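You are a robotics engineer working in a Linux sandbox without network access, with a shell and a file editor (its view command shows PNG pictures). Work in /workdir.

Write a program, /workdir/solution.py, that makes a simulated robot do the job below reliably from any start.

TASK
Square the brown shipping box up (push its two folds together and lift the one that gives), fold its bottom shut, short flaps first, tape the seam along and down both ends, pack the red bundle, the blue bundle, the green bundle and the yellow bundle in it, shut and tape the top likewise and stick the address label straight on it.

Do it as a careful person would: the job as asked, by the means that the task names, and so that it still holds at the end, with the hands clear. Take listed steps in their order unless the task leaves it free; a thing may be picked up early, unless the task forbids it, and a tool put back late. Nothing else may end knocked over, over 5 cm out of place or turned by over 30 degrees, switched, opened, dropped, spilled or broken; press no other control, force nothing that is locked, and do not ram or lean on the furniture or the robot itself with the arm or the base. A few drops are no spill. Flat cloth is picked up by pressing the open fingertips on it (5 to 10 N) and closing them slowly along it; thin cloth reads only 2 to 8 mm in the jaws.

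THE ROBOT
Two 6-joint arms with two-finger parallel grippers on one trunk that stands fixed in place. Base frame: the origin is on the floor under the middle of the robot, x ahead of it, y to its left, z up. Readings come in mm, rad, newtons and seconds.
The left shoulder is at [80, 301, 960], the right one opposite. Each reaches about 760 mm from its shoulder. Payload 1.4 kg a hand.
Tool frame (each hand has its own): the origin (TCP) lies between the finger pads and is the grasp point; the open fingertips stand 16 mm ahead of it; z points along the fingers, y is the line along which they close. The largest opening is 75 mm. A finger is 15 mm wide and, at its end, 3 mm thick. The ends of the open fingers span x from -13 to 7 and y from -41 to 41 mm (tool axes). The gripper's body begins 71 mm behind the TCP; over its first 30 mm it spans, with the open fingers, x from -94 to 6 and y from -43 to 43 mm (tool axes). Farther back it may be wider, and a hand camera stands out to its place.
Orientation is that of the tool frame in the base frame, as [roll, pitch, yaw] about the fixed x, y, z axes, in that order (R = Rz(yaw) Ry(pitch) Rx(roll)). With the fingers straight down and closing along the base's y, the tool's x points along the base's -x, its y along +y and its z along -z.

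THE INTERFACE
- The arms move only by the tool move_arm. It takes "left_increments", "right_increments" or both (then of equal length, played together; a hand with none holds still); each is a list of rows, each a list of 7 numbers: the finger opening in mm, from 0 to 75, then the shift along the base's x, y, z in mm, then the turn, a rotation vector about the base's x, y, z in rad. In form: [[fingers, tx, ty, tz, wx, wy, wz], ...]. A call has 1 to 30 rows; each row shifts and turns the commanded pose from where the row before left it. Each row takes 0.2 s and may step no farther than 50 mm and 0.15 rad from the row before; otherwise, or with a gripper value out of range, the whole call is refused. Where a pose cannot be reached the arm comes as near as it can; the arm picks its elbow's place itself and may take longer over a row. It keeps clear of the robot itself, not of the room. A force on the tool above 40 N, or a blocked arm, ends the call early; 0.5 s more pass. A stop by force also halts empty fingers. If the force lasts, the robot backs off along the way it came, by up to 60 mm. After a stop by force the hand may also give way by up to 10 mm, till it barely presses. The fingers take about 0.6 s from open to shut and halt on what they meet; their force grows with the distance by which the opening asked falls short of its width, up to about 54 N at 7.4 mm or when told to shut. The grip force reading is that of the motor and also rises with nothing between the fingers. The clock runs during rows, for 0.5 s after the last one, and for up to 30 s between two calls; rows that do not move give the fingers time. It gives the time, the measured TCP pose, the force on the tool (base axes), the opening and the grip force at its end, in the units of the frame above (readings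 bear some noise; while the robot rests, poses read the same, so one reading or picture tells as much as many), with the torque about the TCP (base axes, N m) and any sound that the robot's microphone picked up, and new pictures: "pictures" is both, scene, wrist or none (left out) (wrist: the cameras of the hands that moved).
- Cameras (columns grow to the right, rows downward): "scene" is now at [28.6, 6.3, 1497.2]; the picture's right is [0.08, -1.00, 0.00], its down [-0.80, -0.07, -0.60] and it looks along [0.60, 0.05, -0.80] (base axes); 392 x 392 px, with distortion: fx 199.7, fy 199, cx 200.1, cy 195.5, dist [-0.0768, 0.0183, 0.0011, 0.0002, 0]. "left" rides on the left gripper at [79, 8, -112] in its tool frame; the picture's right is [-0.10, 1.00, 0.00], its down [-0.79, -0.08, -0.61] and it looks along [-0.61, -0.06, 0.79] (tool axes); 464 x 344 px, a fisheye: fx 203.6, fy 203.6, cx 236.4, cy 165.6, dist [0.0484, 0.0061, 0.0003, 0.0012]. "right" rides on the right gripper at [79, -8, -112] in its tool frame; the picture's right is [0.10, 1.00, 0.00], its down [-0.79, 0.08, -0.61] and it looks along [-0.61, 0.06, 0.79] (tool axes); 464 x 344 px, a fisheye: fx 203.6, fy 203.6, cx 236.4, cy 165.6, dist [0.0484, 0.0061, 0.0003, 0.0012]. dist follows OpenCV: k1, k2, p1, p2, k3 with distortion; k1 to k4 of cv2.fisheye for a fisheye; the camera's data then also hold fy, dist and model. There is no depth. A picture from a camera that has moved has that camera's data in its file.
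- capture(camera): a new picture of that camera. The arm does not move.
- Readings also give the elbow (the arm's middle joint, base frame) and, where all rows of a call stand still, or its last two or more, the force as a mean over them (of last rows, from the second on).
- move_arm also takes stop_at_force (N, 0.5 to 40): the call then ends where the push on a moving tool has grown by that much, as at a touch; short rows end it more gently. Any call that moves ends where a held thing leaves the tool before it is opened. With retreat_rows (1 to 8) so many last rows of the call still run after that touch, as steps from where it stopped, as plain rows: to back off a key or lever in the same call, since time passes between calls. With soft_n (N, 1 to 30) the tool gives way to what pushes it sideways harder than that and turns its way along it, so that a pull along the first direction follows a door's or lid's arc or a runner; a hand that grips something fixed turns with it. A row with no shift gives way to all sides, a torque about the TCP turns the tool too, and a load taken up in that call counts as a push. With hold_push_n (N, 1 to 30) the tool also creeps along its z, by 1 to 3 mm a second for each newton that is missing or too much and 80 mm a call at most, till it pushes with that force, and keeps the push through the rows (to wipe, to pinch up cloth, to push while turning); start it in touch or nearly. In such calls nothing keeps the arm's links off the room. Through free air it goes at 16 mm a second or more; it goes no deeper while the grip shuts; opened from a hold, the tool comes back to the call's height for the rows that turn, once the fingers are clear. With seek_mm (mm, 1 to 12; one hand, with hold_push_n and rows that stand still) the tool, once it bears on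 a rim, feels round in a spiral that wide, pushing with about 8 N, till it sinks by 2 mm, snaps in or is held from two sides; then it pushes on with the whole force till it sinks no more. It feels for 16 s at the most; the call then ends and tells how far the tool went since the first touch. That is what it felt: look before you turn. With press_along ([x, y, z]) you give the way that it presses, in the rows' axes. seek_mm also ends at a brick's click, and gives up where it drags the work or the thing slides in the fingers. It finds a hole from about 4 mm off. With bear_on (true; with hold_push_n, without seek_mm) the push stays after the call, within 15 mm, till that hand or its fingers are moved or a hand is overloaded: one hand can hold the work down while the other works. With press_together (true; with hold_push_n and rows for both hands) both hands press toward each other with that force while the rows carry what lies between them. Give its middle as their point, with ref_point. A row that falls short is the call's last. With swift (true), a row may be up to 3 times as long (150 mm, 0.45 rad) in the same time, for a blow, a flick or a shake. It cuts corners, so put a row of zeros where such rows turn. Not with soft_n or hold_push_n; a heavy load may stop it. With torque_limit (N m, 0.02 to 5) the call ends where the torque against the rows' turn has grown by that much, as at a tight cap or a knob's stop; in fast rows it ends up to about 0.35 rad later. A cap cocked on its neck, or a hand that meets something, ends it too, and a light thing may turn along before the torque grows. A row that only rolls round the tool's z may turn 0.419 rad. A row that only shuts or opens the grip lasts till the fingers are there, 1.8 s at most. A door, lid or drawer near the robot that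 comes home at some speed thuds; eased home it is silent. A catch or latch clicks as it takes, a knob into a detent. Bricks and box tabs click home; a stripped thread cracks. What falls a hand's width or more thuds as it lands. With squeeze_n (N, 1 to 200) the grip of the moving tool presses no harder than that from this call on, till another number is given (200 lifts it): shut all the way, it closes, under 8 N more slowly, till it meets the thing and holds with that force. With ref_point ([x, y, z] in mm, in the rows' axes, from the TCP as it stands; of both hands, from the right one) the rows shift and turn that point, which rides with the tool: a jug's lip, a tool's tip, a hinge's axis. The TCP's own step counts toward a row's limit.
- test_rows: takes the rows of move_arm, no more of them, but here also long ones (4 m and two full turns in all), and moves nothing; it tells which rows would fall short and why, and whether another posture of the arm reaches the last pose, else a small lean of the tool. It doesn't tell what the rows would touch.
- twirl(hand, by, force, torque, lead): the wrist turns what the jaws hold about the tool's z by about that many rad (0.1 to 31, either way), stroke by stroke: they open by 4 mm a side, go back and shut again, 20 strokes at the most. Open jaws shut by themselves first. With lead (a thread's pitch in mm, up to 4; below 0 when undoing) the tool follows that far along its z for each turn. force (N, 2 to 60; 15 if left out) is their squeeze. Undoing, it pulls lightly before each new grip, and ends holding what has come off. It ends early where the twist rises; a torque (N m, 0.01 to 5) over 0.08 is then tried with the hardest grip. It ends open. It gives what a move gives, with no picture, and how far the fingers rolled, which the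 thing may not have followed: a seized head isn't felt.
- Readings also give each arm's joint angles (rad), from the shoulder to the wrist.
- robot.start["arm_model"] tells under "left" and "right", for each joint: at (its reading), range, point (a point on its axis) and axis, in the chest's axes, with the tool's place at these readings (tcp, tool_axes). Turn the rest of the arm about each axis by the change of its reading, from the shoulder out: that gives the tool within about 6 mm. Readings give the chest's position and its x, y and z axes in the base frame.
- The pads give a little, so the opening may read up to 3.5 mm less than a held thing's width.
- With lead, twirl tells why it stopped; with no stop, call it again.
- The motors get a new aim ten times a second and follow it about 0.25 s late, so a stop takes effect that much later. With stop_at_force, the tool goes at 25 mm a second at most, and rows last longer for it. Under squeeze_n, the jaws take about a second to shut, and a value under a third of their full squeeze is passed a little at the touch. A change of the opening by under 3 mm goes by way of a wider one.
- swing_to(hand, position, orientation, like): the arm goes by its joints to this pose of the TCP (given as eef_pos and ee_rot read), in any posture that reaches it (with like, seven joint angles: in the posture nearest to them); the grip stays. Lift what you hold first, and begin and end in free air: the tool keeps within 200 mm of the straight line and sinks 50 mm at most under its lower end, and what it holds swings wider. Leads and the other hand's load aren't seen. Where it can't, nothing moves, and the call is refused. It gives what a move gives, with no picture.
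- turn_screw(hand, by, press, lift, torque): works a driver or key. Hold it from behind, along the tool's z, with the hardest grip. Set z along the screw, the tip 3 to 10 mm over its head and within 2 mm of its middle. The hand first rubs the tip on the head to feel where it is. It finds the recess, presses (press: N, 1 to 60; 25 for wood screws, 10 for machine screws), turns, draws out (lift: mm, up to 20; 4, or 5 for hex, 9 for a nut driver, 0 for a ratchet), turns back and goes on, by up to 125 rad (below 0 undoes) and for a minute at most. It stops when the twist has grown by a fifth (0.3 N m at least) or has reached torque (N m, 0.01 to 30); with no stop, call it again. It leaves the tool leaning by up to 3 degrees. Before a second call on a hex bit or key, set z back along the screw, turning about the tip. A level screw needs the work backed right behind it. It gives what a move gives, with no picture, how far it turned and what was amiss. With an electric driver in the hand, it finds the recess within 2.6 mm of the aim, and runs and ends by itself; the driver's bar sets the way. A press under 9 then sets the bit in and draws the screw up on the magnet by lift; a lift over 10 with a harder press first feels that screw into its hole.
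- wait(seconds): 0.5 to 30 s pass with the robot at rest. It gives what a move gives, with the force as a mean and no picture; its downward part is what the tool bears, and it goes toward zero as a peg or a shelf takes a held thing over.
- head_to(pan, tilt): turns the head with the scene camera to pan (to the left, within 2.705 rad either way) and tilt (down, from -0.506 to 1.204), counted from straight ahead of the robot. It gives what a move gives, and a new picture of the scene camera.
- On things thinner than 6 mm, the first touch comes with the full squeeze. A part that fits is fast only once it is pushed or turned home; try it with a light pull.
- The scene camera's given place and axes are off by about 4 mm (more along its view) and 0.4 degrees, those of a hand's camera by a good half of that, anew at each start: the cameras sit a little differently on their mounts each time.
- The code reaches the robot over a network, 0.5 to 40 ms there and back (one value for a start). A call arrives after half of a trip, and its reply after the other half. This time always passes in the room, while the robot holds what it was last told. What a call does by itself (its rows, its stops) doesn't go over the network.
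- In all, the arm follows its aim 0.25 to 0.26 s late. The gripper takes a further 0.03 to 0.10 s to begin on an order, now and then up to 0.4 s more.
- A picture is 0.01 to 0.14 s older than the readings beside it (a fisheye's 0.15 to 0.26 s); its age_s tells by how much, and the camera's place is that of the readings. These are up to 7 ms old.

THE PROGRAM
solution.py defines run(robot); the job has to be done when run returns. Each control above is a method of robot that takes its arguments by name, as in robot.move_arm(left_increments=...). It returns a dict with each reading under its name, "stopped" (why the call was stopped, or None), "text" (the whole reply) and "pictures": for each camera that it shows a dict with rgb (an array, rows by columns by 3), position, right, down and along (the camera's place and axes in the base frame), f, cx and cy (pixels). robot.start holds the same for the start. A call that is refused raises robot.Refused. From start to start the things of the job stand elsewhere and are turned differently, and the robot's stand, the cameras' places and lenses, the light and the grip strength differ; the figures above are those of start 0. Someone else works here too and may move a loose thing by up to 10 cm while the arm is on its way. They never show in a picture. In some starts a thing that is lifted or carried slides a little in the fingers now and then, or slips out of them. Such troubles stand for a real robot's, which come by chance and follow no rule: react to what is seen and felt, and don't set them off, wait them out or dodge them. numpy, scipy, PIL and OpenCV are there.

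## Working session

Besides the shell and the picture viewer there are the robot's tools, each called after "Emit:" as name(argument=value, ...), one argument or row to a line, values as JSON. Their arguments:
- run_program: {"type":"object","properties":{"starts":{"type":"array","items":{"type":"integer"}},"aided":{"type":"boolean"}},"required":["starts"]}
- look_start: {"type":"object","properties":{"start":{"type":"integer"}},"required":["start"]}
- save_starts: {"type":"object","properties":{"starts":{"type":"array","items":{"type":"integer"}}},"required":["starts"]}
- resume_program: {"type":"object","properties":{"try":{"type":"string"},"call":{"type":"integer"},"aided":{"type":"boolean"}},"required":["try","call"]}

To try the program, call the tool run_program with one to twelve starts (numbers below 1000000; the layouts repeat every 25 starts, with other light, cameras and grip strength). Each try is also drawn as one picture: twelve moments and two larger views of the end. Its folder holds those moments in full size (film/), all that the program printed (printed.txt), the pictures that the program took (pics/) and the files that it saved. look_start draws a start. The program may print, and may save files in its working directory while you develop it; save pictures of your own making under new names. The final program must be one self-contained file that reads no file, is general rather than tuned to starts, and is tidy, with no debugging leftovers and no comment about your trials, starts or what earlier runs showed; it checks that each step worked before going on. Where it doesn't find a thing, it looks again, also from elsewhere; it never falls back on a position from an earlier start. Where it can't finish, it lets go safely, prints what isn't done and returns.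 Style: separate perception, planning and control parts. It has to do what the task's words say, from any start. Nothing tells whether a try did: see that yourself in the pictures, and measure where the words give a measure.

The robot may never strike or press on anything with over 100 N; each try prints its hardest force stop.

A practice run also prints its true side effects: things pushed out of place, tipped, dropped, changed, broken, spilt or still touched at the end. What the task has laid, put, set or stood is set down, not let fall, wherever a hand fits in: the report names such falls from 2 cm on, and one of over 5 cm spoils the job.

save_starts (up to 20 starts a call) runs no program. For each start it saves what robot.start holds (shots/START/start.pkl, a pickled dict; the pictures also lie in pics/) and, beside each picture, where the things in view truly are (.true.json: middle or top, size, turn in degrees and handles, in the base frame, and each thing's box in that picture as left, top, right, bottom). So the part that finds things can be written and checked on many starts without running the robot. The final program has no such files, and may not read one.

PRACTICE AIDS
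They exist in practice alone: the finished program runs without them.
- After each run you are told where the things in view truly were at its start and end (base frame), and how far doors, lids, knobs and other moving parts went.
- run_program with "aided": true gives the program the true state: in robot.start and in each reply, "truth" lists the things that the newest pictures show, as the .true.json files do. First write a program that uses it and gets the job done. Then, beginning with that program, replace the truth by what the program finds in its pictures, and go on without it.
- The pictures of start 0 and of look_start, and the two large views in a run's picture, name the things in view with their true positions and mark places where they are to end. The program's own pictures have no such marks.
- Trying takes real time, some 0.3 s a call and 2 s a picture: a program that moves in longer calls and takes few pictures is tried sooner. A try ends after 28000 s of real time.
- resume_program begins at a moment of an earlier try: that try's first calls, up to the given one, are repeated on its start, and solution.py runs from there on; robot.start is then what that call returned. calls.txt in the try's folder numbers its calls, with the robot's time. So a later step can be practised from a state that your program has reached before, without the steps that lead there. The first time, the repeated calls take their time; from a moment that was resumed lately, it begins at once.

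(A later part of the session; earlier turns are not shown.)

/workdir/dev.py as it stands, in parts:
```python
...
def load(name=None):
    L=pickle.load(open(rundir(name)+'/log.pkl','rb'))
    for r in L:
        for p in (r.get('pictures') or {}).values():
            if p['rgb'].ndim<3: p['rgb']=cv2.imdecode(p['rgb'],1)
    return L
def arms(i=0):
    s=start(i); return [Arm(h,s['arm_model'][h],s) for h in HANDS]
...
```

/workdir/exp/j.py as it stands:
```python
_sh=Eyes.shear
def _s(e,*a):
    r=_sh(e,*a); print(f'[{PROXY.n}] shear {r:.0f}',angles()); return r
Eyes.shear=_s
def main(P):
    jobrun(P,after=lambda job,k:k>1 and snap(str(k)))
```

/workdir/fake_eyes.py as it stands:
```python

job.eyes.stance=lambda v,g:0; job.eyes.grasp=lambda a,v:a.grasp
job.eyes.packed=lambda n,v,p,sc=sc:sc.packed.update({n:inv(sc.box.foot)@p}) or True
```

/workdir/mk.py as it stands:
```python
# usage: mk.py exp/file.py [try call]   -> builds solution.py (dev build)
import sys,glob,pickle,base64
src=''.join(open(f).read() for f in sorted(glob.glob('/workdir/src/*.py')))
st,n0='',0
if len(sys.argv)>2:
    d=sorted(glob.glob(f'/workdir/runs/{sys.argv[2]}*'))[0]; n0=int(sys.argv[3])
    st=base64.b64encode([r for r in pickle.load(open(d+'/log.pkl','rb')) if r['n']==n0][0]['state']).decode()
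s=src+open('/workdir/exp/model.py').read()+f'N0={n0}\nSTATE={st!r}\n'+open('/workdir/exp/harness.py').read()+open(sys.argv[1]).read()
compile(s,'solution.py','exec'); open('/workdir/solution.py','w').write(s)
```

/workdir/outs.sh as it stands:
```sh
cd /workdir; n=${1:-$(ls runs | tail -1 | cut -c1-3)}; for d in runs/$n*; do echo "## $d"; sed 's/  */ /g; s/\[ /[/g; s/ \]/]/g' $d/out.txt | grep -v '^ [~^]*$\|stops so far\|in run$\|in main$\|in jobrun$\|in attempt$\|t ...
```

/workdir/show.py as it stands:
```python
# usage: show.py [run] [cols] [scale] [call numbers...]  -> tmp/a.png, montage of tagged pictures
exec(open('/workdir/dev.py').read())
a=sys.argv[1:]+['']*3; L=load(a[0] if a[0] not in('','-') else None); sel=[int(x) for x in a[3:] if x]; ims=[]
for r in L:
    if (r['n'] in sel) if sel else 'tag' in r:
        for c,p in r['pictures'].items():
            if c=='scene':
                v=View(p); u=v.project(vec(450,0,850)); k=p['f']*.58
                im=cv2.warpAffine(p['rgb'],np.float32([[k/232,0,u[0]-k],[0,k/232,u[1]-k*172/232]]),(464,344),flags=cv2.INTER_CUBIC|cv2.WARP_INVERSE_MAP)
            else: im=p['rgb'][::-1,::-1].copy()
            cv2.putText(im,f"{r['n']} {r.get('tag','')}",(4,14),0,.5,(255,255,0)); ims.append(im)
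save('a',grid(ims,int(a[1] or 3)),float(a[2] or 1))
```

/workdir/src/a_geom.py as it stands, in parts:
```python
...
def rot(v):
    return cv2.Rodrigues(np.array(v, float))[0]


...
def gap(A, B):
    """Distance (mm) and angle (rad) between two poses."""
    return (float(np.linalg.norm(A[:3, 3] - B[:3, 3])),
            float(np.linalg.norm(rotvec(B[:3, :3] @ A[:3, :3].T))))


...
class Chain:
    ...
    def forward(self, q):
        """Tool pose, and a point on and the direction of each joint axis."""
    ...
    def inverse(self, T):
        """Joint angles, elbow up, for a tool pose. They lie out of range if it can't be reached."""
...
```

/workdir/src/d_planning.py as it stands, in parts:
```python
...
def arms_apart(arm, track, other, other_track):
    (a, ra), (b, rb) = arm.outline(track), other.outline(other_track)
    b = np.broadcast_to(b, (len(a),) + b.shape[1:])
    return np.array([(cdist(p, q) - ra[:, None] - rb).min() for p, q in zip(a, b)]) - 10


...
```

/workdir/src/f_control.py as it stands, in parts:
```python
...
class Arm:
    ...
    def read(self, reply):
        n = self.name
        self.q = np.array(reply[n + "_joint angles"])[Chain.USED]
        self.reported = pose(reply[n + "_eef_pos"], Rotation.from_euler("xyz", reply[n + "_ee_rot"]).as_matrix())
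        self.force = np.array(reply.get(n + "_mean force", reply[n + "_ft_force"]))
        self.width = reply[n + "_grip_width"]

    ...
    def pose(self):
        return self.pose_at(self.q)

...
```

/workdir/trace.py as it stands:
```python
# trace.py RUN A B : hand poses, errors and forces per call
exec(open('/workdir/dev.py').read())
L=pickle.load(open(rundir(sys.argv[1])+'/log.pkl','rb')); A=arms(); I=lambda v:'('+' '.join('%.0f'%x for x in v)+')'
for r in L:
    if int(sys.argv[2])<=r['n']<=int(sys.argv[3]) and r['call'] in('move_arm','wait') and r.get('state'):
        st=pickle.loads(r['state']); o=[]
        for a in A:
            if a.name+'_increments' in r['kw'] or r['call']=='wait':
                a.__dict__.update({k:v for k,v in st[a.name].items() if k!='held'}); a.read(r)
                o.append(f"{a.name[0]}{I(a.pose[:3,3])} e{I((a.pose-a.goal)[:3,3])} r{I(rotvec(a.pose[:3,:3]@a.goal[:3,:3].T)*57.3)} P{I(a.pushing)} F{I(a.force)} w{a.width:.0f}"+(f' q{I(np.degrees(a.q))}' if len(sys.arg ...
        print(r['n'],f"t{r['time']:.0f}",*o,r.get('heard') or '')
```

```bash
cd /workdir; cp -r src bak/src_039; python3 mk.py exp/j.py
```

```text
(no output)
```

Emit:
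run_program(
  starts=[0,5,10,13],
  aided=true,
)

```text
start 0: the program ran to its end; ended at 147 s after 110 calls; force stops 0; side effects: none; picture: runs/039_start0/film.png
truly, at the start (base frame, mm): red bundle middle [516.0, 282.0, 757.0], turned -23.0 degrees; brown shipping box inside top [465.0, 60.0, 828.0], turned -90.0 degrees; blue bundle middle [388.0, 471.0, 757.0], turned 88.0 degrees; green bundle middle [700.0, 239.0, 757.0], turned 84.0 degrees; yellow bundle middle [550.0, 419.0, 757.0], turned -30.0 degrees; address label middle [569.0, -488.0, 815.0], turned -80.0 degrees; brown shipping box back bottom flap middle [416.0, -110.0, 752.0], turned to 0.0 degrees (shut 90.0, open 0.0); brown shipping box front bottom flap middle [416.0, 60.0, 742.0], turned to 0.0 degrees (shut 90.0, open 0.0); brown shipping box left bottom flap middle [420.0, 95.0, 749.0], turned to 0.0 degrees (shut 90.0, open 0.0); brown shipping box back wall middle [510.0, -110.0, 752.0], turned to 178.0 degrees (shut 90.0, open 0.0); brown shipping box left wall middle [510.0, 95.0, 749.0], turned to 2.0 degrees (shut 90.0, open 0.0); brown shipping box left top flap middle [600.0, 95.0, 749.0], turned to 0.0 degrees (shut 90.0, open 0.0); brown shipping box back top flap middle [604.0, -110.0, 752.0], turned to 0.0 degrees (shut 90.0, open 0.0); blue tape gun middle [536.0, -290.0, 769.0], turned -5.0 degrees
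truly, at the end (base frame, mm): red bundle middle [517.0, 531.0, 757.0], turned -2.0 degrees; blue bundle middle [388.0, 471.0, 757.0], turned 88.0 degrees; green bundle middle [700.0, 239.0, 757.0], turned 84.0 degrees; yellow bundle middle [550.0, 419.0, 757.0], turned -30.0 degrees; address label middle [569.0, -488.0, 815.0], turned -80.0 degrees; brown shipping box right wall middle [461.0, -99.0, 829.0], turned to 88.8 degrees (shut 90.0, open 0.0); brown shipping box left wall middle [418.0, 141.0, 829.0], turned to 88.8 degrees (shut 90.0, open 0.0); brown shipping box right bottom flap middle [372.0, -115.0, 828.0], turned to -0.0 degrees (shut 90.0, open 0.0); brown shipping box left bottom flap middle [330.0, 125.0, 829.0], turned to 0.5 degrees (shut 90.0, open 0.0); brown shipping box right top flap middle [549.0, -83.0, 828.0], turned to 0.1 degrees (shut 90.0, open 0.0); brown shipping box left top flap middle [507.0, 157.0, 829.0], turned to -0.1 degrees (shut 90.0, open 0.0); brown shipping box back wall middle [440.0, 19.0, 915.0], turned to 91.2 degrees (shut 90.0, open 0.0); brown shipping box back bottom flap middle [347.0, 3.0, 915.0], turned to 0.0 degrees (shut 90.0, open 0.0); brown shipping box back top flap middle [532.0, 36.0, 915.0], turned to 0.0 degrees (shut 90.0, open 0.0); blue tape gun middle [536.0, -290.0, 769.0], turned -5.0 degrees; brown shipping box front bottom flap middle [347.0, 6.0, 742.0], turned to 1.0 degrees (shut 90.0, open 0.0)
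truly, parts that move: brown shipping box back bottom flap turns from 90 (shut) to 0 (open) degrees: 0 at the start, 0 to 0 on the way, 0 at the end; brown shipping box front bottom flap turns from 90 (shut) to 0 (open) degrees: 0 at the start, 0 to 1.2 on the way, 1 at the end; brown shipping box left bottom flap turns from 90 (shut) to 0 (open) degrees: 0 at the start, 0 to 0.5 on the way, 0.5 at the end; brown shipping box back wall turns from 90 (shut) to 0 (open) degrees: 178 at the start, 45 to 178 on the way, 91.2 at the end; brown shipping box left wall turns from 90 (shut) to 0 (open) degrees: 2 at the start, 2 to 135 on the way, 88.8 at the end; brown shipping box left top flap turns from 90 (shut) to 0 (open) degrees: 0 at the start, -0.1 to 0 on the way, -0.1 at the end; brown shipping box back top flap turns from 90 (shut) to 0 (open) degrees: 0 at the start, 0 to 0 on the way, 0 at the end; brown shipping box front top flap turns from 90 (shut) to 0 (open) degrees: 0 at the start, 0 to 0 on the way, 0 at the end

start 5: the program ran to its end; ended at 212 s after 155 calls; force stops 0; side effects: ct right bottom is still touched; picture: runs/039_start5/film.png
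truly, at the start (base frame, mm): brown shipping box middle [344.0, 127.0, 742.0], turned -87.0 degrees; red bundle middle [381.0, 363.0, 757.0], turned 18.0 degrees; brown shipping box inside top [300.0, 124.0, 828.0], turned -87.0 degrees; blue bundle middle [339.0, 519.0, 757.0], turned 68.0 degrees; green bundle middle [563.0, 322.0, 757.0], turned -127.0 degrees; yellow bundle middle [517.0, 492.0, 757.0], turned -91.0 degrees; address label middle [290.0, -396.0, 815.0], turned -84.0 degrees; label feeder middle [316.0, -393.0, 777.0], turned -84.0 degrees; blue tape gun middle [421.0, -229.0, 769.0], turned 7.0 degrees; brown shipping box right bottom flap middle [266.0, -83.0, 745.0], turned to -0.0 degrees (shut 90.0, open 0.0); brown shipping box right wall middle [356.0, -78.0, 745.0], turned to 2.0 degrees (shut 90.0, open 0.0); brown shipping box left wall middle [343.0, 162.0, 749.0], turned to 2.0 degrees (shut 90.0, open 0.0); brown shipping box left bottom flap middle [253.0, 157.0, 749.0], turned to 0.0 degrees (shut 90.0, open 0.0); brown shipping box back bottom flap middle [260.0, -48.0, 752.0], turned to 0.0 degrees (shut 90.0, open 0.0); brown shipping box back wall middle [354.0, -43.0, 752.0], turned to 178.0 degrees (shut 90.0, open 0.0); brown shipping box left top flap middle [432.0, 167.0, 749.0], turned to 0.0 degrees (shut 90.0, open 0.0)
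truly, at the end (base frame, mm): brown shipping box middle [358.0, 20.0, 876.0], turned -87.0 degrees; brown shipping box inside top [445.0, 25.0, 921.0], turned -87.0 degrees; blue bundle middle [339.0, 519.0, 757.0], turned 68.0 degrees; green bundle middle [634.0, 368.0, 757.0], turned -170.0 degrees; yellow bundle middle [517.0, 492.0, 757.0], turned -91.0 degrees; address label middle [290.0, -396.0, 815.0], turned -84.0 degrees; brown shipping box right bottom flap middle [451.0, -57.0, 915.0], turned to 101.2 degrees (shut 90.0, open 0.0); brown shipping box front bottom flap middle [357.0, 20.0, 970.0], turned to -1.4 degrees (shut 90.0, open 0.0); brown shipping box right wall middle [452.0, -100.0, 876.0], turned to 87.7 degrees (shut 90.0, open 0.0); brown shipping box left bottom flap middle [439.0, 100.0, 922.0], turned to 92.1 degrees (shut 90.0, open 0.0); brown shipping box back bottom flap middle [533.0, 24.0, 970.0], turned to -1.4 degrees (shut 90.0, open 0.0); brown shipping box back wall middle [532.0, 24.0, 876.0], turned to 92.3 degrees (shut 90.0, open 0.0); brown shipping box left wall middle [438.0, 143.0, 876.0], turned to 87.7 degrees (shut 90.0, open 0.0); brown shipping box right top flap middle [452.0, -100.0, 787.0], turned to -0.0 degrees (shut 90.0, open 0.0); brown shipping box front top flap middle [359.0, 20.0, 783.0], turned to 0.8 degrees (shut 90.0, open 0.0); brown shipping box back top flap middle [532.0, 24.0, 783.0], turned to 0.4 degrees (shut 90.0, open 0.0)
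truly, parts that move: brown shipping box right bottom flap turns from 90 (shut) to 0 (open) degrees: -0 at the start, -0 to 119.1 on the way, 101.2 at the end; brown shipping box right wall turns from 90 (shut) to 0 (open) degrees: 2 at the start, 2 to 90 on the way, 87.7 at the end; brown shipping box left wall turns from 90 (shut) to 0 (open) degrees: 2 at the start, 2 to 135 on the way, 87.7 at the end; brown shipping box left bottom flap turns from 90 (shut) to 0 (open) degrees: 0 at the start, 0 to 148.6 on the way, 92.1 at the end; brown shipping box back bottom flap turns from 90 (shut) to 0 (open) degrees: 0 at the start, -1.4 to 0 on the way, -1.4 at the end; brown shipping box back wall turns from 90 (shut) to 0 (open) degrees: 178 at the start, 45 to 178 on the way, 92.3 at the end; brown shipping box left top flap turns from 90 (shut) to 0 (open) degrees: 0 at the start, 0 to 0.8 on the way, 0.8 at the end; brown shipping box front bottom flap turns from 90 (shut) to 0 (open) degrees: 0 at the start, -1.4 to 1.2 on the way, -1.4 at the end

start 10: the program ran to its end; ended at 282 s after 198 calls; force stops 0; side effects: ct back bottom is still touched; ct gun is still touched; picture: runs/039_start10/film.png
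truly, at the start (base frame, mm): brown shipping box middle [461.0, 156.0, 742.0], turned -91.0 degrees; red bundle middle [490.0, 344.0, 757.0], turned -180.0 degrees; brown shipping box inside top [417.0, 156.0, 828.0], turned -91.0 degrees; blue bundle middle [501.0, 522.0, 757.0], turned 48.0 degrees; green bundle middle [676.0, 424.0, 757.0], turned -177.0 degrees; yellow bundle middle [659.0, 504.0, 757.0], turned 171.0 degrees; address label middle [416.0, -378.0, 815.0], turned -126.0 degrees; brown shipping box back bottom flap middle [365.0, -13.0, 752.0], turned to 0.0 degrees (shut 90.0, open 0.0); brown shipping box front bottom flap middle [367.0, 157.0, 742.0], turned to 0.0 degrees (shut 90.0, open 0.0); brown shipping box back wall middle [459.0, -14.0, 752.0], turned to 178.0 degrees (shut 90.0, open 0.0); brown shipping box left bottom flap middle [372.0, 192.0, 749.0], turned to 0.0 degrees (shut 90.0, open 0.0); brown shipping box left wall middle [462.0, 191.0, 749.0], turned to 2.0 degrees (shut 90.0, open 0.0); brown shipping box back top flap middle [553.0, -15.0, 752.0], turned to 0.0 degrees (shut 90.0, open 0.0); brown shipping box front top flap middle [555.0, 155.0, 742.0], turned to 0.0 degrees (shut 90.0, open 0.0); brown shipping box left top flap middle [552.0, 190.0, 749.0], turned to 0.0 degrees (shut 90.0, open 0.0); blue tape gun middle [538.0, -222.0, 769.0], turned -1.0 degrees
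truly, at the end (base frame, mm): brown shipping box middle [408.0, -45.0, 876.0], turned -24.0 degrees; red bundle middle [342.0, 459.0, 757.0], turned -120.0 degrees; brown shipping box inside top [444.0, 34.0, 921.0], turned -24.0 degrees; blue bundle middle [501.0, 522.0, 757.0], turned 48.0 degrees; green bundle middle [676.0, 424.0, 757.0], turned -177.0 degrees; yellow bundle middle [659.0, 504.0, 757.0], turned 171.0 degrees; address label middle [416.0, -378.0, 815.0], turned -126.0 degrees; brown shipping box left bottom flap middle [372.0, 67.0, 922.0], turned to 91.2 degrees (shut 90.0, open 0.0); blue tape gun middle [508.0, 4.0, 1096.0], turned -35.0 degrees; brown shipping box left wall middle [333.0, 85.0, 876.0], turned to 90.0 degrees (shut 90.0, open 0.0); brown shipping box front bottom flap middle [426.0, -5.0, 928.0], turned to 88.2 degrees (shut 90.0, open 0.0); brown shipping box back bottom flap middle [462.0, 74.0, 927.0], turned to 90.3 degrees (shut 90.0, open 0.0); brown shipping box back wall middle [480.0, 114.0, 876.0], turned to 90.0 degrees (shut 90.0, open 0.0); brown shipping box left top flap middle [333.0, 85.0, 786.0], turned to 0.0 degrees (shut 90.0, open 0.0); brown shipping box front top flap middle [408.0, -45.0, 783.0], turned to -0.5 degrees (shut 90.0, open 0.0); brown shipping box back top flap middle [479.0, 111.0, 783.0], turned to 3.4 degrees (shut 90.0, open 0.0)
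truly, parts that move: brown shipping box back bottom flap turns from 90 (shut) to 0 (open) degrees: 0 at the start, -1.4 to 90.3 on the way, 90.3 at the end; brown shipping box front bottom flap turns from 90 (shut) to 0 (open) degrees: 0 at the start, 0 to 90.3 on the way, 88.2 at the end; brown shipping box back wall turns from 90 (shut) to 0 (open) degrees: 178 at the start, 45 to 178 on the way, 90 at the end; brown shipping box left bottom flap turns from 90 (shut) to 0 (open) degrees: 0 at the start, 0 to 154.8 on the way, 91.2 at the end; brown shipping box left wall turns from 90 (shut) to 0 (open) degrees: 2 at the start, 2 to 135 on the way, 90 at the end; brown shipping box back top flap turns from 90 (shut) to 0 (open) degrees: 0 at the start, 0 to 3.4 on the way, 3.4 at the end; brown shipping box front top flap turns from 90 (shut) to 0 (open) degrees: 0 at the start, -0.5 to 0.9 on the way, -0.5 at the end; brown shipping box left top flap turns from 90 (shut) to 0 (open) degrees: 0 at the start, 0 to 0 on the way, 0 at the end

start 13: the program ran to its end; ended at 41 s after 29 calls; force stops 0; side effects: none; picture: runs/039_start13/film.png
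truly, at the start (base frame, mm): red bundle middle [352.0, 441.0, 757.0], turned -106.0 degrees; brown shipping box inside top [433.0, 191.0, 828.0], turned -86.0 degrees; blue bundle middle [434.0, 594.0, 757.0], turned 23.0 degrees; green bundle middle [673.0, 406.0, 757.0], turned -27.0 degrees; yellow bundle middle [629.0, 528.0, 757.0], turned 4.0 degrees; address label middle [398.0, -340.0, 815.0], turned -84.0 degrees; brown shipping box back bottom flap middle [397.0, 17.0, 752.0], turned to 0.0 degrees (shut 90.0, open 0.0); brown shipping box front bottom flap middle [384.0, 187.0, 742.0], turned to 0.0 degrees (shut 90.0, open 0.0); brown shipping box left bottom flap middle [385.0, 222.0, 749.0], turned to 0.0 degrees (shut 90.0, open 0.0); brown shipping box back wall middle [490.0, 24.0, 752.0], turned to 178.0 degrees (shut 90.0, open 0.0); brown shipping box left wall middle [475.0, 229.0, 749.0], turned to 2.0 degrees (shut 90.0, open 0.0); blue tape gun middle [462.0, -167.0, 769.0], turned -6.0 degrees; brown shipping box back top flap middle [584.0, 31.0, 752.0], turned to 0.0 degrees (shut 90.0, open 0.0); brown shipping box left top flap middle [565.0, 236.0, 749.0], turned to 0.0 degrees (shut 90.0, open 0.0); label feeder middle [424.0, -337.0, 777.0], turned -84.0 degrees
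truly, at the end (base frame, mm): red bundle middle [352.0, 441.0, 757.0], turned -106.0 degrees; brown shipping box inside top [433.0, 191.0, 828.0], turned -86.0 degrees; blue bundle middle [434.0, 594.0, 757.0], turned 23.0 degrees; green bundle middle [673.0, 406.0, 757.0], turned -27.0 degrees; yellow bundle middle [629.0, 528.0, 757.0], turned 4.0 degrees; address label middle [398.0, -340.0, 815.0], turned -84.0 degrees; label feeder middle [424.0, -337.0, 777.0], turned -84.0 degrees
truly, parts that move: brown shipping box back bottom flap turns from 90 (shut) to 0 (open) degrees: 0 at the start, 0 to 0 on the way, 0 at the end; brown shipping box front bottom flap turns from 90 (shut) to 0 (open) degrees: 0 at the start, 0 to 0 on the way, 0 at the end; brown shipping box left bottom flap turns from 90 (shut) to 0 (open) degrees: 0 at the start, 0 to 0 on the way, 0 at the end; brown shipping box back wall turns from 90 (shut) to 0 (open) degrees: 178 at the start, 178 to 178 on the way, 178 at the end; brown shipping box left wall turns from 90 (shut) to 0 (open) degrees: 2 at the start, 2 to 2 on the way, 2 at the end; brown shipping box back top flap turns from 90 (shut) to 0 (open) degrees: 0 at the start, 0 to 0 on the way, 0 at the end; brown shipping box left top flap turns from 90 (shut) to 0 (open) degrees: 0 at the start, 0 to 0 on the way, 0 at the end; brown shipping box front top flap turns from 90 (shut) to 0 (open) degrees: 0 at the start, 0 to 0 on the way, 0 at the end
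```

```bash
cd /workdir; sh outs.sh 039 42
```

```text
## runs/039_start0
== 0 looking the table over [0] t=0
== 1 making room [24] t=36
[25] see1 box [504 -26] -1 moved1 
[33] see2 red [513 283] 156 moved6 err[-3 1 -1] 
[50] see1 red [507 529] 175 moved8 err[-10 -2 -3] 
[53] see1 box [504 -27] -1 moved1 tilt0
[57] see3 box [505 -23] -1 moved4 err[-5 2 -1] tilt0
[70] see3 box [454 -20] -1 moved14 
== 2 squaring the box up [70] t=85
[71] see1 box [455 -26] -2 moved6 
[75] see3 box [451 -21] -2 moved7 err[-8 3 -1] tilt0
[85] shear 42 lw42 tilt3
[92] shear 88 lw89 tilt0
[93] t=125.2 2: kbf=0 ktf=0 kw=91 box[468.0, 71.0, 742.0] yaw-88.0 tilt0 fbf=1 lbf=0 ltf=0 lw=89 rbf=-0
== 3 standing the box bottom up [93] t=125
[94] see1 gun NOT FOUND 
[94] see1 red NOT FOUND 
[95] see1 box [467 70] 3 moved0 err[-1 1 1] lw89 tilt0
[99] see3 box [466 69] 1 moved1 err[-2 0 -1] lw89 tilt0
Traceback (most recent call last):
 File "solution.py", line 1820, in stand_up
 self.tip(90, self.plan.feet(10))
 File "solution.py", line 1843, in tip
 raise Trouble("the box didn't turn with the hands")
<run_path>.Trouble: the box didn't turn with the hands
END call 110 real 135 cpu 17
## runs/039_start10
[98] shear 38 lw42 tilt0
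[105] shear 88 lw89 tilt0
[106] t=149.4 2: kbf=0 ktf=0 kw=91 box[454.0, 83.0, 742.0] yaw-87.0 tilt0 fbf=0 lbf=0 ltf=0 lw=89 rbf=-0
== 3 standing the box bottom up [106] t=149
[107] see1 gun NOT FOUND 
[107] see1 blue NOT FOUND 
[108] see1 box [456 85] 3 moved1 err[2 3 0] lw89 tilt0
[112] see3 box [456 84] 3 moved1 err[2 2 0] lw89 tilt0
[124] t=169.9 3: kbf=0 ktf=0 kw=91 box[321.0, 4.0, 876.0] yaw-79.0 tilt90 lbf=0 ltf=0 lw=89 rbf=-0 rtf=-0 rw=89
== 4 folding the bottom's short flaps [124] t=170
[125] see1 box [409 22] -78 moved4 err[3 3 1] lw89 tilt90
[126] see1 box [410 22] -78 moved1 err[4 3 1] lw89 tilt90
[130] see3 box [405 21] -84 moved6 err[-2 1 -5] lw89 tilt90
[137] see1 box [420 20] -86 moved16 err[3 4 0] lb100 lw88 rb102 tilt90
[140] see2 box [423 15] -87 moved6 err[6 -2 -1] lb100 lw88 rb102 tilt90
[151] t=216.3 4: kbf=31 kw=90 box[392.0, -53.0, 876.0] yaw-25.0 tilt90 fbf=0 ftf=1 lbf=91 ltf=0 lw=90 rbf=85 rw=90
== 5 folding the bottom's long flaps [151] t=216
[152] see1 box [428 29] -25 moved9 err[-1 3 0] kb31 lb91 lw90 rb85 tilt90
[156] see3 box [432 29] -25 moved4 err[3 3 0] kb31 lb91 lw90 rb85 tilt90
[163] t=234.3 5: kbf=52 ktf=2 kw=90 box[407.0, -47.0, 876.0] yaw-25.0 tilt90 fbf=51 ftf=0 lbf=91 ltf=0 lw=90 rbf=88 rtf=-0
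== 6 taping the bottom [163] t=234
[164] see1 box [444 35] -25 moved13 err[1 3 0] kb52 fb51 lb91 lw90 rb88 tilt90
[165] see1 gun NOT FOUND 
[174] see2 gun [586 -313] -86 moved4 err[-1 9 0] 
[183] see1 box [444 34] -23 moved1 err[2 2 2] kb52 fb51 lb91 lw90 rb88 tilt90
[186] see2 box [450 37] -23 moved6 err[7 5 2] kb52 fb51 lb91 lw90 rb88 tilt90
[191] see2 box [448 42] -25 moved5 err[4 7 -1] kb90 kt3 fb88 lb91 lw90 tilt90
 [197] ! heard: rip, rip
 [198] STOP stopped in row 15 (right hand): the arm was blocked; the commanded pose is now the measured one
 [198] ! stopped in row 15 (right hand): the arm was blocked; the commanded pose is now the measured one
Traceback (most recent call last):
 File "solution.py", line 1953, in tape
 self.roll((-138, 0, 85, 0, 0), (-140, 30, 70, 0, 0), (-110, 32, 58, 0, 0), step=12)
 File "solution.py", line 1929, in roll
 self.rig.move({arm: [(box.foot @ rolling(box, *stop) @ arm.grasp, -ahead * box.foot[:3, 0] - down * EZ)
 File "solution.py", line 1521, in move
 self.play(tracks, **options)
 File "solution.py", line 1502, in play
 raise Trouble(f"the robot stopped a move ({reply['stopped']})")
<run_path>.Trouble: the robot stopped a move (stopped in row 15 (right hand): the arm was blocked; the commanded pose is now the measured one)
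END call 198 real 256 cpu 19
## runs/039_start13
== 0 looking the table over [0] t=0
== 1 making room [24] t=38
[25] see1 box [475 113] 4 moved0 
[29] see1 box [475 113] 4 moved0 
Traceback (most recent call last):
 File "solution.py", line 1781, in make_room
 self.drag("box", self.approach("box", self.plan.slide, foot), 7)
 File "solution.py", line 1622, in approach
 plan, before = planning(*args), self.scene.frame(name)
 File "solution.py", line 1173, in slide
 return Plan([choose(options(arm), "slide the flat box") for arm in (self.left, self.right)], way[1:])
 File "solution.py", line 874, in choose
 raise NoRoom(f"there is no room or reach to {what}")
<run_path>.NoRoom: there is no room or reach to slide the flat box
END call 29 real 43 cpu 8
## runs/039_start5
[31] see2 gun [328 -258] 7 moved2 err[-9 1 0] 
[43] see1 gun [458 -372] -95 moved4 err[-7 1 1] 
[48] see2 red [385 364] -160 moved16 err[4 1 2] 
[61] see1 red [441 614] -175 moved17 err[-13 -6 -2] 
[66] see2 green [556 325] 54 moved5 err[-7 3 1] 
[80] see1 green [625 365] 10 moved59 err[-9 -3 0] 
[81] see1 box [340 40] 3 moved1 
[85] see3 box [341 43] 3 moved3 err[-8 1 0] tilt0
[98] see3 box [434 -15] -2 moved8 err[-8 1 0] tilt0
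== 2 squaring the box up [98] t=124
[99] see1 box [435 -18] -3 moved3 err[-7 -2 -1] tilt0
[103] see3 box [430 -17] -3 moved5 err[-12 -1 -1] tilt0
[114] shear 45 lw41 tilt0
[121] shear 89 lw89 tilt0
[122] t=165.4 2: kbf=0 ktf=0 kw=91 box[452.0, 69.0, 742.0] yaw-89.0 tilt0 lbf=0 ltf=1 lw=89 rbf=-0 rtf=-0
== 3 standing the box bottom up [122] t=165
[123] see1 gun [457 -375] -93 moved5 
[123] see1 red [462 617] -172 moved21 err[8 -3 1] 
[123] see1 blue [334 543] -107 moved29 err[-5 24 5] 
[123] see1 yellow [493 492] 103 moved13 err[-24 0 14] 
[124] see1 box [449 65] 1 moved1 err[-4 -2 0] lw89 tilt0
[128] see3 box [450 65] 1 moved1 err[-3 -2 0] lw89 tilt0
[140] t=186.1 3: kbf=0 ktf=0 kw=91 box[347.0, 11.0, 876.0] yaw-79.0 tilt90 fbf=0 lbf=0 ltf=1 lw=89 rbf=-0 rtf=-0 rw=89
== 4 folding the bottom's short flaps [140] t=186
[141] see1 box [429 22] -79 moved6 err[-3 -3 0] lw89 tilt90
[142] see1 box [429 22] -79 moved0 err[-3 -3 0] lw89 tilt90
[146] see3 box [423 19] -85 moved7 err[-10 -6 -6] lw89 tilt90
[152] see1 box [442 21] -86 moved20 err[-3 -1 1] lb92 lw88 rb101 tilt90
[155] see2 box [442 18] -88 moved3 err[-3 -4 -1] lb92 lw88 rb101 tilt90
Traceback (most recent call last):
 File "solution.py", line 1876, in fold_short_flaps
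 self.swing(self.plan.feet(-25)[0][0], tuck=60)
 File "solution.py", line 1881, in swing
 plan = self.approach("box", self.plan.pinch, foot, tuck)
 File "solution.py", line 1628, in approach
 plan = planning(*args) if name == "box" else plan
 File "solution.py", line 1268, in pinch
 return choose(options, "turn the box by a flap")
 File "solution.py", line 874, in choose
 raise NoRoom(f"there is no room or reach to {what}")
<run_path>.NoRoom: there is no room or reach to turn the box by a flap
END call 155 real 183 cpu 18
```

```bash
cd /workdir && python3 trace.py 039_start0 96 110 q; echo; python3 trace.py 039_start5 126 140; echo; python3 trace.py 039_start10 184 198 q; python3 show.py 039_start0 3 1 97 98 99 108 109 110; ls runs/039_start0/film
```

```text
96 t131 l(458 242 832) e(3 2 1) r(0 -0 -0) P(0 0 0) F(-2 0 3) w66 q(-17 46 131 -54 24 81) r(471 -101 829) e(-1 -0 -0) r(-0 0 0) P(0 0 0) F(-2 0 2) w66 q(4 60 117 -78 28 88) 
100 t133 l(463 243 832) e(4 3 1) r(0 -1 0) P(0 0 0) F(-2 -1 2) w66 q(-17 47 128 -50 23 79) r(462 -103 829) e(-3 -2 -1) r(0 0 1) P(0 0 0) F(2 -1 -3) w66 q(5 56 127 -79 38 89) 
101 t134 l(461 241 829) e(2 1 -1) r(0 -0 -0) P(0 0 0) F(-1 1 2) w66 q(-17 47 128 -50 22 79) r(465 -104 829) e(1 -3 -1) r(0 0 -1) P(0 0 0) F(1 -1 -3) w66 q(5 56 127 -79 40 89) 
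102 t135 l(461 239 830) e(2 -0 -1) r(0 -0 -0) P(0 0 0) F(0 1 3) w66 q(-17 47 128 -50 22 79) r(465 -101 831) e(0 -0 1) r(0 0 -1) P(0 0 0) F(3 -0 -4) w66 q(6 55 127 -79 40 89) 
103 t136 l(455 209 830) e(-4 -1 -1) r(-0 1 -1) P(0 0 0) F(-0 1 2) w66 q(-12 47 132 -59 26 86) r(468 -71 836) e(3 0 5) r(0 -1 -0) P(0 0 0) F(-1 -1 3) w66 q(10 55 125 -80 45 91) 
104 t138 l(454 205 830) e(-5 -4 -1) r(-0 1 -1) P(0 -7 0) F(-0 7 2) w66 q(-11 47 133 -61 26 87) r(466 -68 836) e(2 4 6) r(0 -1 0) P(-0 7 0) F(-1 -7 2) w66 q(11 55 125 -80 45 91) 
105 t144 l(397 159 883) e(1 -5 2) r(-2 -1 -0) P(1 -7 0) F(-1 5 1) w66 q(-4 34 113 47 32 103) r(445 -111 886) e(1 2 5) r(2 -0 -0) P(-1 7 -0) F(1 -5 2) w66 q(4 54 74 76 36 77) 
106 t146 l(397 161 881) e(1 -2 0) r(-2 0 0) P(0 0 0) F(1 -0 1) w66 q(-5 34 114 47 33 104) r(444 -116 877) e(-0 -3 -5) r(0 -0 0) P(0 0 0) F(-2 1 1) w66 q(3 55 74 76 37 76) 
107 t147 l(394 194 880) e(3 1 -1) r(-0 -0 1) P(0 0 0) F(-3 -2 0) w66 q(-10 35 111 55 36 96) r(451 -143 881) e(2 -0 0) r(0 -0 0) P(0 0 0) F(-6 1 1) w66 q(-0 57 69 82 39 71) 

129 t172 l(444 234 830) e(0 -2 -1) r(-0 -0 -1) P(0 0 0) F(1 2 2) w66 r(452 -105 831) e(2 1 1) r(0 -1 0) P(0 0 0) F(-2 -0 2) w66 
130 t173 l(443 235 828) e(-0 -1 -3) r(-0 0 -0) P(0 0 0) F(2 -0 1) w66 r(453 -105 831) e(3 1 1) r(0 -0 0) P(0 0 0) F(-2 0 1) w66 
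131 t174 l(443 236 828) e(-1 -0 -3) r(-0 0 0) P(0 0 0) F(1 0 -1) w66 r(453 -106 831) e(3 0 1) r(0 -0 0) P(0 0 0) F(0 0 1) w66 
132 t175 l(444 208 832) e(-0 2 1) r(-0 -0 -0) P(0 0 0) F(-0 2 2) w66 r(448 -77 831) e(-2 -2 1) r(-0 -0 0) P(0 0 0) F(-1 0 3) w66 
133 t177 l(442 203 831) e(-2 -3 1) r(-0 -0 -0) P(0 -7 0) F(1 7 1) w66 r(445 -72 831) e(-4 4 1) r(0 -0 1) P(-0 7 0) F(-1 -6 2) w66 
134 t183 l(408 160 877) e(-4 -4 -4) r(0 0 -1) P(1 -7 0) F(-1 6 1) w66 r(457 -111 878) e(-3 3 -2) r(1 -0 0) P(-1 7 -0) F(1 -4 0) w66 
135 t185 l(410 162 878) e(-3 -2 -4) r(0 0 -0) P(0 0 0) F(-1 0 1) w66 r(456 -115 873) e(-4 -1 -6) r(0 0 0) P(0 0 0) F(1 -0 0) w66 
136 t186 l(410 193 882) e(2 -0 1) r(-0 -0 1) P(0 0 0) F(-2 -2 0) w66 r(465 -143 880) e(-0 0 1) r(1 -0 -0) P(0 0 0) F(-6 2 0) w66 

184 t264 l(375 68 1017) e(-1 1 0) r(-0 1 -0) P(0 0 0) F(2 -1 2) w75 q(34 -2 105 35 80 -11) 
187 t265 l(378 70 1017) e(-3 1 0) r(-0 1 -0) P(0 0 0) F(-4 0 -1) w75 q(34 -1 104 35 79 -12) 
188 t266 l(383 69 1017) e(1 -0 1) r(-0 0 -1) P(0 0 0) F(-2 1 -1) w75 q(33 -1 104 34 79 -13) 
189 t270 l(373 69 939) e(-8 -1 -7) r(-0 2 -2) P(0 0 -15) F(-1 -0 15) w75 q(34 1 119 19 78 -13) 
194 t272 r(608 -30 1063) e(2 -1 -5) r(-0 0 -0) P(0 0 0) F(7 1 -2) w22 q(17 32 73 1 46 -23) 
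195 t273 r(606 -28 1068) e(-0 1 0) r(-0 -0 -0) P(0 0 0) F(6 1 -2) w22 q(17 31 73 1 46 -23) 
196 t276 r(580 -15 1065) e(-5 4 -3) r(0 1 0) P(-4 2 0) F(8 -1 -3) w22 q(19 27 80 -2 47 -22) 
197 t278 r(577 -10 1123) e(-7 8 2) r(1 1 1) P(-4 2 0) F(-1 -3 -6) w22 q(20 27 68 9 47 -20) rip, rip
198 t282 r(476 30 1125) e(0 0 0) r(0 0 0) P(0 0 0) F(4 3 -2) w22 q(36 5 97 -1 70 -40) 
00_0s.png
01_21s.png
02_38s.png
03_38s.png
04_50s.png
05_65s.png
06_72s.png
07_85s.png
08_103s.png
09_125s.png
10_126s.png
11_147s.png
```

View /workdir/tmp/a.png

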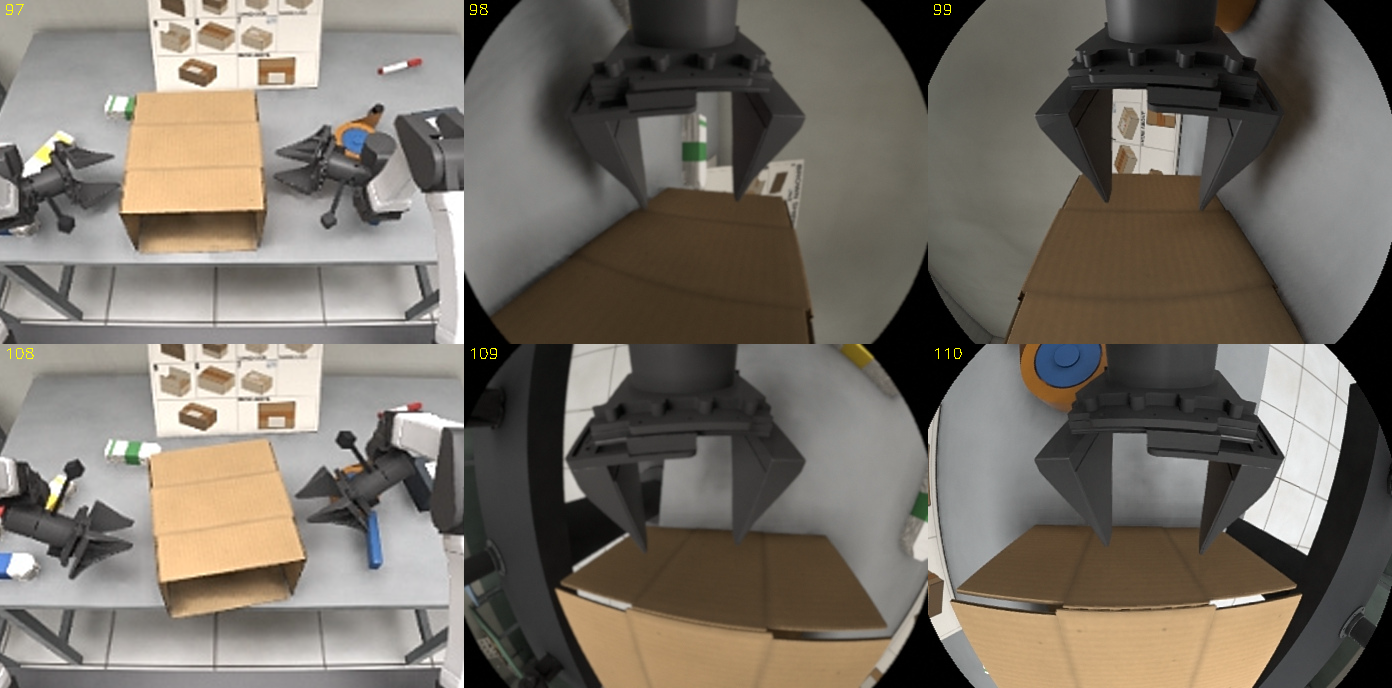

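```bash
cd /workdir && cat > tmp/t3.py <<'EOF'
exec(open('/workdir/dev.py').read())
L=load('039_start10'); r=L[-1]; print(r['text'][:900]); print(np.array(r['kw']['right_increments']))
im=cv2.imread('runs/039_start10/film.png'); print(im.shape); h=im.shape[0]; cv2.imwrite('tmp/a.png',im[int(h*.52):])
EOF
python3 tmp/t3.py
```

```text
time: 282.0
left_eef_pos: [372.8, 60.9, 947.6]
left_ee_rot: [-3.126, 0.752, 2.253]
left_ft_force: [-1.1, -0.5, 2.4]
left_mean force: [-1.96, -0.18, 16.17]
left_wrist_torque: [0.09, -0.1, 0.07]
left_grip_width: 74.8
left_finger_force: 0.0
left_joint angles: [0.585, 0.016, 0.0, 2.073, 0.326, 1.351, -0.227]
left_elbow: [81.1, 285.8, 1224.3]
right_eef_pos: [469.3, 30.2, 1150.4]
right_ee_rot: [-1.88, 0.913, -0.843]
right_ft_force: [0.6, -0.7, -2.3]
right_mean force: [4.23, 2.7, -1.59]
right_wrist_torque: [0.18, 0.07, 0.02]
right_grip_width: 21.6
right_finger_force: 56.0
right_joint angles: [0.623, 0.093, 0.0, 1.689, -0.012, 1.225, -0.702]
right_elbow: [97.1, -274.5, 1221.4]
right joints allow a turn about the tool's z of: [2.793, -1.222]
chest position: [-0.1, -0.0, 959.8]
chest axes: [[1.0, 0.0, 0.0001], [0.0, 1.0, 0.0], [-0.0001, 0.0, 1.0]]
head pan, tilt: [0.002, 0.991]
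stops so far: 1
sto
[[  0.    18.49 -11.16   8.49  -0.01  -0.09  -0.05]
 [  0.    16.38 -12.32  12.78  -0.01  -0.1   -0.05]
 [  0.   -16.65   1.17  24.72  -0.01  -0.12  -0.01]
 [  0.    -8.98   3.67   6.38  -0.02  -0.05  -0.01]
 [  0.    -9.08   3.63   6.38  -0.02  -0.05  -0.01]
 [  0.    -9.16   3.59   6.36  -0.02  -0.05  -0.01]
 [  0.    -9.24   3.53   6.31  -0.02  -0.05  -0.01]
 [  0.   -10.13   4.6   -1.31  -0.01  -0.03  -0.01]
 [  0.   -10.19   4.59  -1.33  -0.01  -0.03  -0.01]
 [  0.   -10.25   4.57  -1.37  -0.01  -0.03  -0.01]
 [  0.   -10.3    4.56  -1.43  -0.01  -0.03  -0.01]
 [  0.   -10.35   4.54  -1.5   -0.01  -0.03  -0.01]
 [  0.   -10.39   4.53  -1.59  -0.01  -0.03  -0.01]
 [  0.     0.     0.     0.     0.     0.     0.  ]
 [  0.     0.     0.     0.     0.     0.     0.  ]]
(1000, 1280, 3)
```

View /workdir/tmp/a.png

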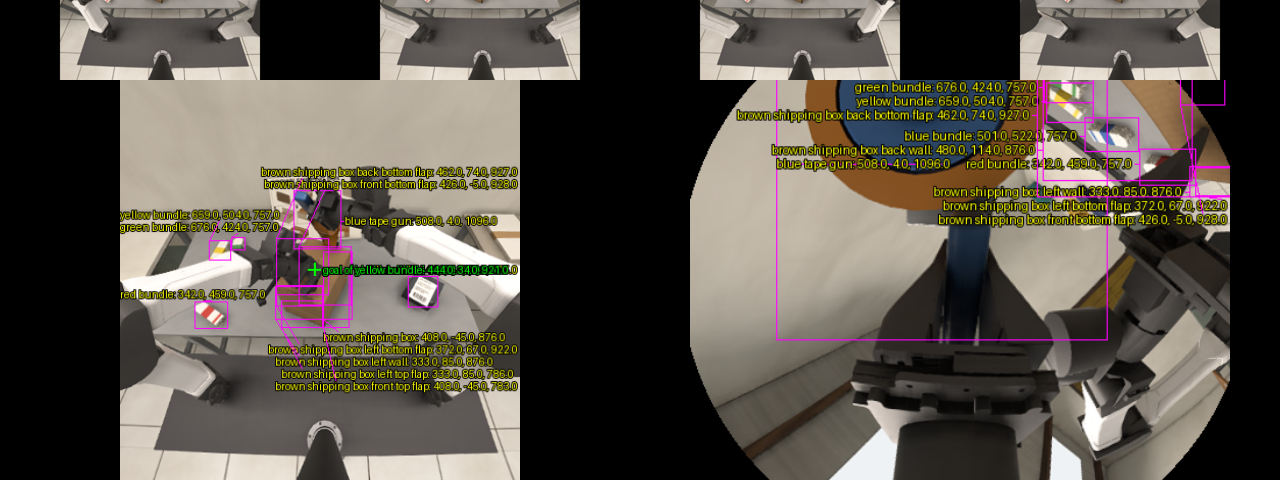

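```bash
cd /workdir && grep -l blocked runs/*/out.txt; cat runs/039_start10/printed.txt | tail -5; tail -4 runs/039_start10/calls.txt; cat > tmp/t3.py <<'EOF'
exec(open('/workdir/dev.py').read())
L=load('039_start10'); r=L[-1]; print(r['text'][880:1500])
A=arms()
for r in L:
    if r['call']=='move_arm' and (r['n'] in (93,94,95,96,97) or r['n']>186):
        st=pickle.loads(r['state'])
        for a in A:
            if a.name+'_increments' in r['kw']:
                a.read(r); told=st[a.name]['told']
                if r['n']==198:
                    told=prev.copy()
                    for row in r['kw']['right_increments']: told=pose(told[:3,3]+row[1:4],rot(row[4:])@told[:3,:3])
                prev=told
                print(r['n'],a.name,len(r['kw'][a.name+'_increments']),np.round(gap(told,a.chain.forward(a.q)[0]),2),(a.chain.inverse(told)-a.q).round(3)*1000, gap(a.reported,a.chain.forward(a.q)[0]))
for a in A: a.read(r)
print(arms_apart(A[0],A[0].q[None],A[1],A[1].q[None]))
EOF
python3 tmp/t3.py; cat exp/e23.py | head -50
```

```text
runs/037_start7/out.txt
runs/039_start10/out.txt
195 273.4 s move_arm
196 275.5 s move_arm
197 278.0 s move_arm
198 282.0 s move_arm

stops so far: 1
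stopped in row 15 (right hand): the arm was blocked; the commanded pose is now the measured one
93 left 5 [6.72 0.02] [  7.   7.  13. -13.  -4.  20.] (0.5819836649748281, 0.002479843256801258)
93 right 5 [7.31 0.02] [  1.   8.  15. -13. -16.   3.] (0.3308336492565043, 0.0008145980868352882)
94 left 2 [9.   0.02] [ 10.  12.  13. -13.  -4.  15.] (1.2709735790809686, 0.003587482905245225)
94 right 2 [8.18 0.02] [  1.  12.  12. -12. -15.   3.] (0.29404620092937067, 0.00094296473645403)
95 left 16 [98.41  0.37] [ 130.    3.   18.   -8. -355.   95.] (1.123676057159769, 0.0011018950279183823)
95 right 16 [138.53   0.53] [ 131.   -5.  -36. -144. -484.  115.] (0.43900172745197164, 0.001884951506650753)
96 left 9 [97.76  0.37] [ 128.    3.   18.   -8. -355.   95.] (0.7613761056574532, 0.003987541204401848)
96 right 9 [137.02   0.53] [ 125.  -16.  -32. -143. -478.  111.] (0.2688614544799717, 0.001972545921900777)
97 left 16 [13.91  0.04] [ 20.  -7.  12. -14. -39.  22.] (0.5355958752625688, 0.0017590758761827636)
97 right 16 [24.74  0.08] [ 27. -22.   6. -39. -56.  27.] (0.09615672234118991, 0.0010401258397754458)
187 left 1 [11.51  0.03] [ -3.  17. -20. -26.  -0.  -8.] (0.20833022834426018, 0.0020732707350865575)
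188 left 1 [9.4  0.03] [  3.  11. -11. -27.  11.  -0.] (0.6608863291717598, 0.001786105759658243)
189 left 15 [88.64  0.31] [ -2.  70.  74. 158.  56.   3.] (0.7417073488447571, 0.0012737863359234996)
194 right 10 [61.35  0.18] [  7. -64. -12. -97.  -4.  -5.] (0.38685404490852576, 0.0014062823708708503)
195 right 1 [59.99  0.17] [  3. -59. -17. -91. -11.  -7.] (0.3764635105065489, 0.0014134784369811157)
196 right 8 [51.7   0.13] [ 29. -55.  -8.  -7. -84.  98.] (0.805637329651179, 0.0013431999604056667)
197 right 10 [35.17  0.12] [ 21.  -5. -53.  44. -82.  69.] (0.6653725298178762, 0.0013449321199386131)
198 right 15 [78.17  0.27] [   1.  -57.  -15. -171.    1.  -60.] (0.7810942275370475, 0.0008302216804785636)
[50.7]
def main(P):
    g=devrig(P,6); L,R=g.left,g.right; A=(L,R)
    C=pose((441,31,929),rz(-25)); c=C[:3,3]; s=-C[:3,0]
    hold=pose((40,0,-6),aim((.17,0,-.98),EX))
    def at(a,h,th,F=(0,0)): return gun(c,s,a,h,th)@hold, s*F[0]+EZ*F[1]
    def info(tag,*cams):
        print('   roller',apply(inv(C)@R.pose,R.push_point),'goal',apply(inv(C)@R.goal,R.push_point),'F',R.force,g.reply['right_wrist_torque'],'w',R.width,'L',L.force,'th',round(deg(math.asin(-(R.pose@inv(hold))[2,0])))); snap(tag,*cams)
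    g.move({L:(L.goal,vec(0,0,0))},rest=4); g.move({L:shifted(L.goal,(0,0,30))},rest=3); info('let go'); L.grip=75
    TL=C@placed((0,72,0),rz(-75)@ry(-55)@DOWN,(6,0,16))
    g.move({L:[shifted(TL,(0,0,30)),TL,(TL,vec(0,0,-11))]},15,rest=4); where()
    for a in (-10,50,110): g.move({R:at(a,12,np.interp(a,[-65,110],[55,42]),(0,-5))},8,rest=1); info(str(a))
    def arc(p): p=rad(p); return at(124+12*math.sin(p),12*math.cos(p),40,(-5*math.sin(p),-5*math.cos(p)))
    g.move({R:[arc(p) for p in (0,30,60,90)]},6,rest=2); info('edge')
    g.move({R:at(136,-30,40,(-5,0))},6,rest=2); info('30')
    g.move({R:at(136,-65,40,(-5,0))},6,rest=2); info('65')
    for th in (50,58,66,74):
        g.move({R:at(124+max(12,-14*math.cos(rad(th))+25*math.sin(rad(th))),-65,th,(-5,0))},6,rest=2); info('th%d'%th)
    g.move({R:[at(145,-65,74),at(175,-70,74)]},6,rest=2); info('off')
    g.move({R:shifted(R.goal,(-20,-130,40))},15,rest=2); info('away'); gunpose(P); print((R.pose@inv(hold))[:3,3],apply(R.pose@inv(hold),(94,17,0)))
```

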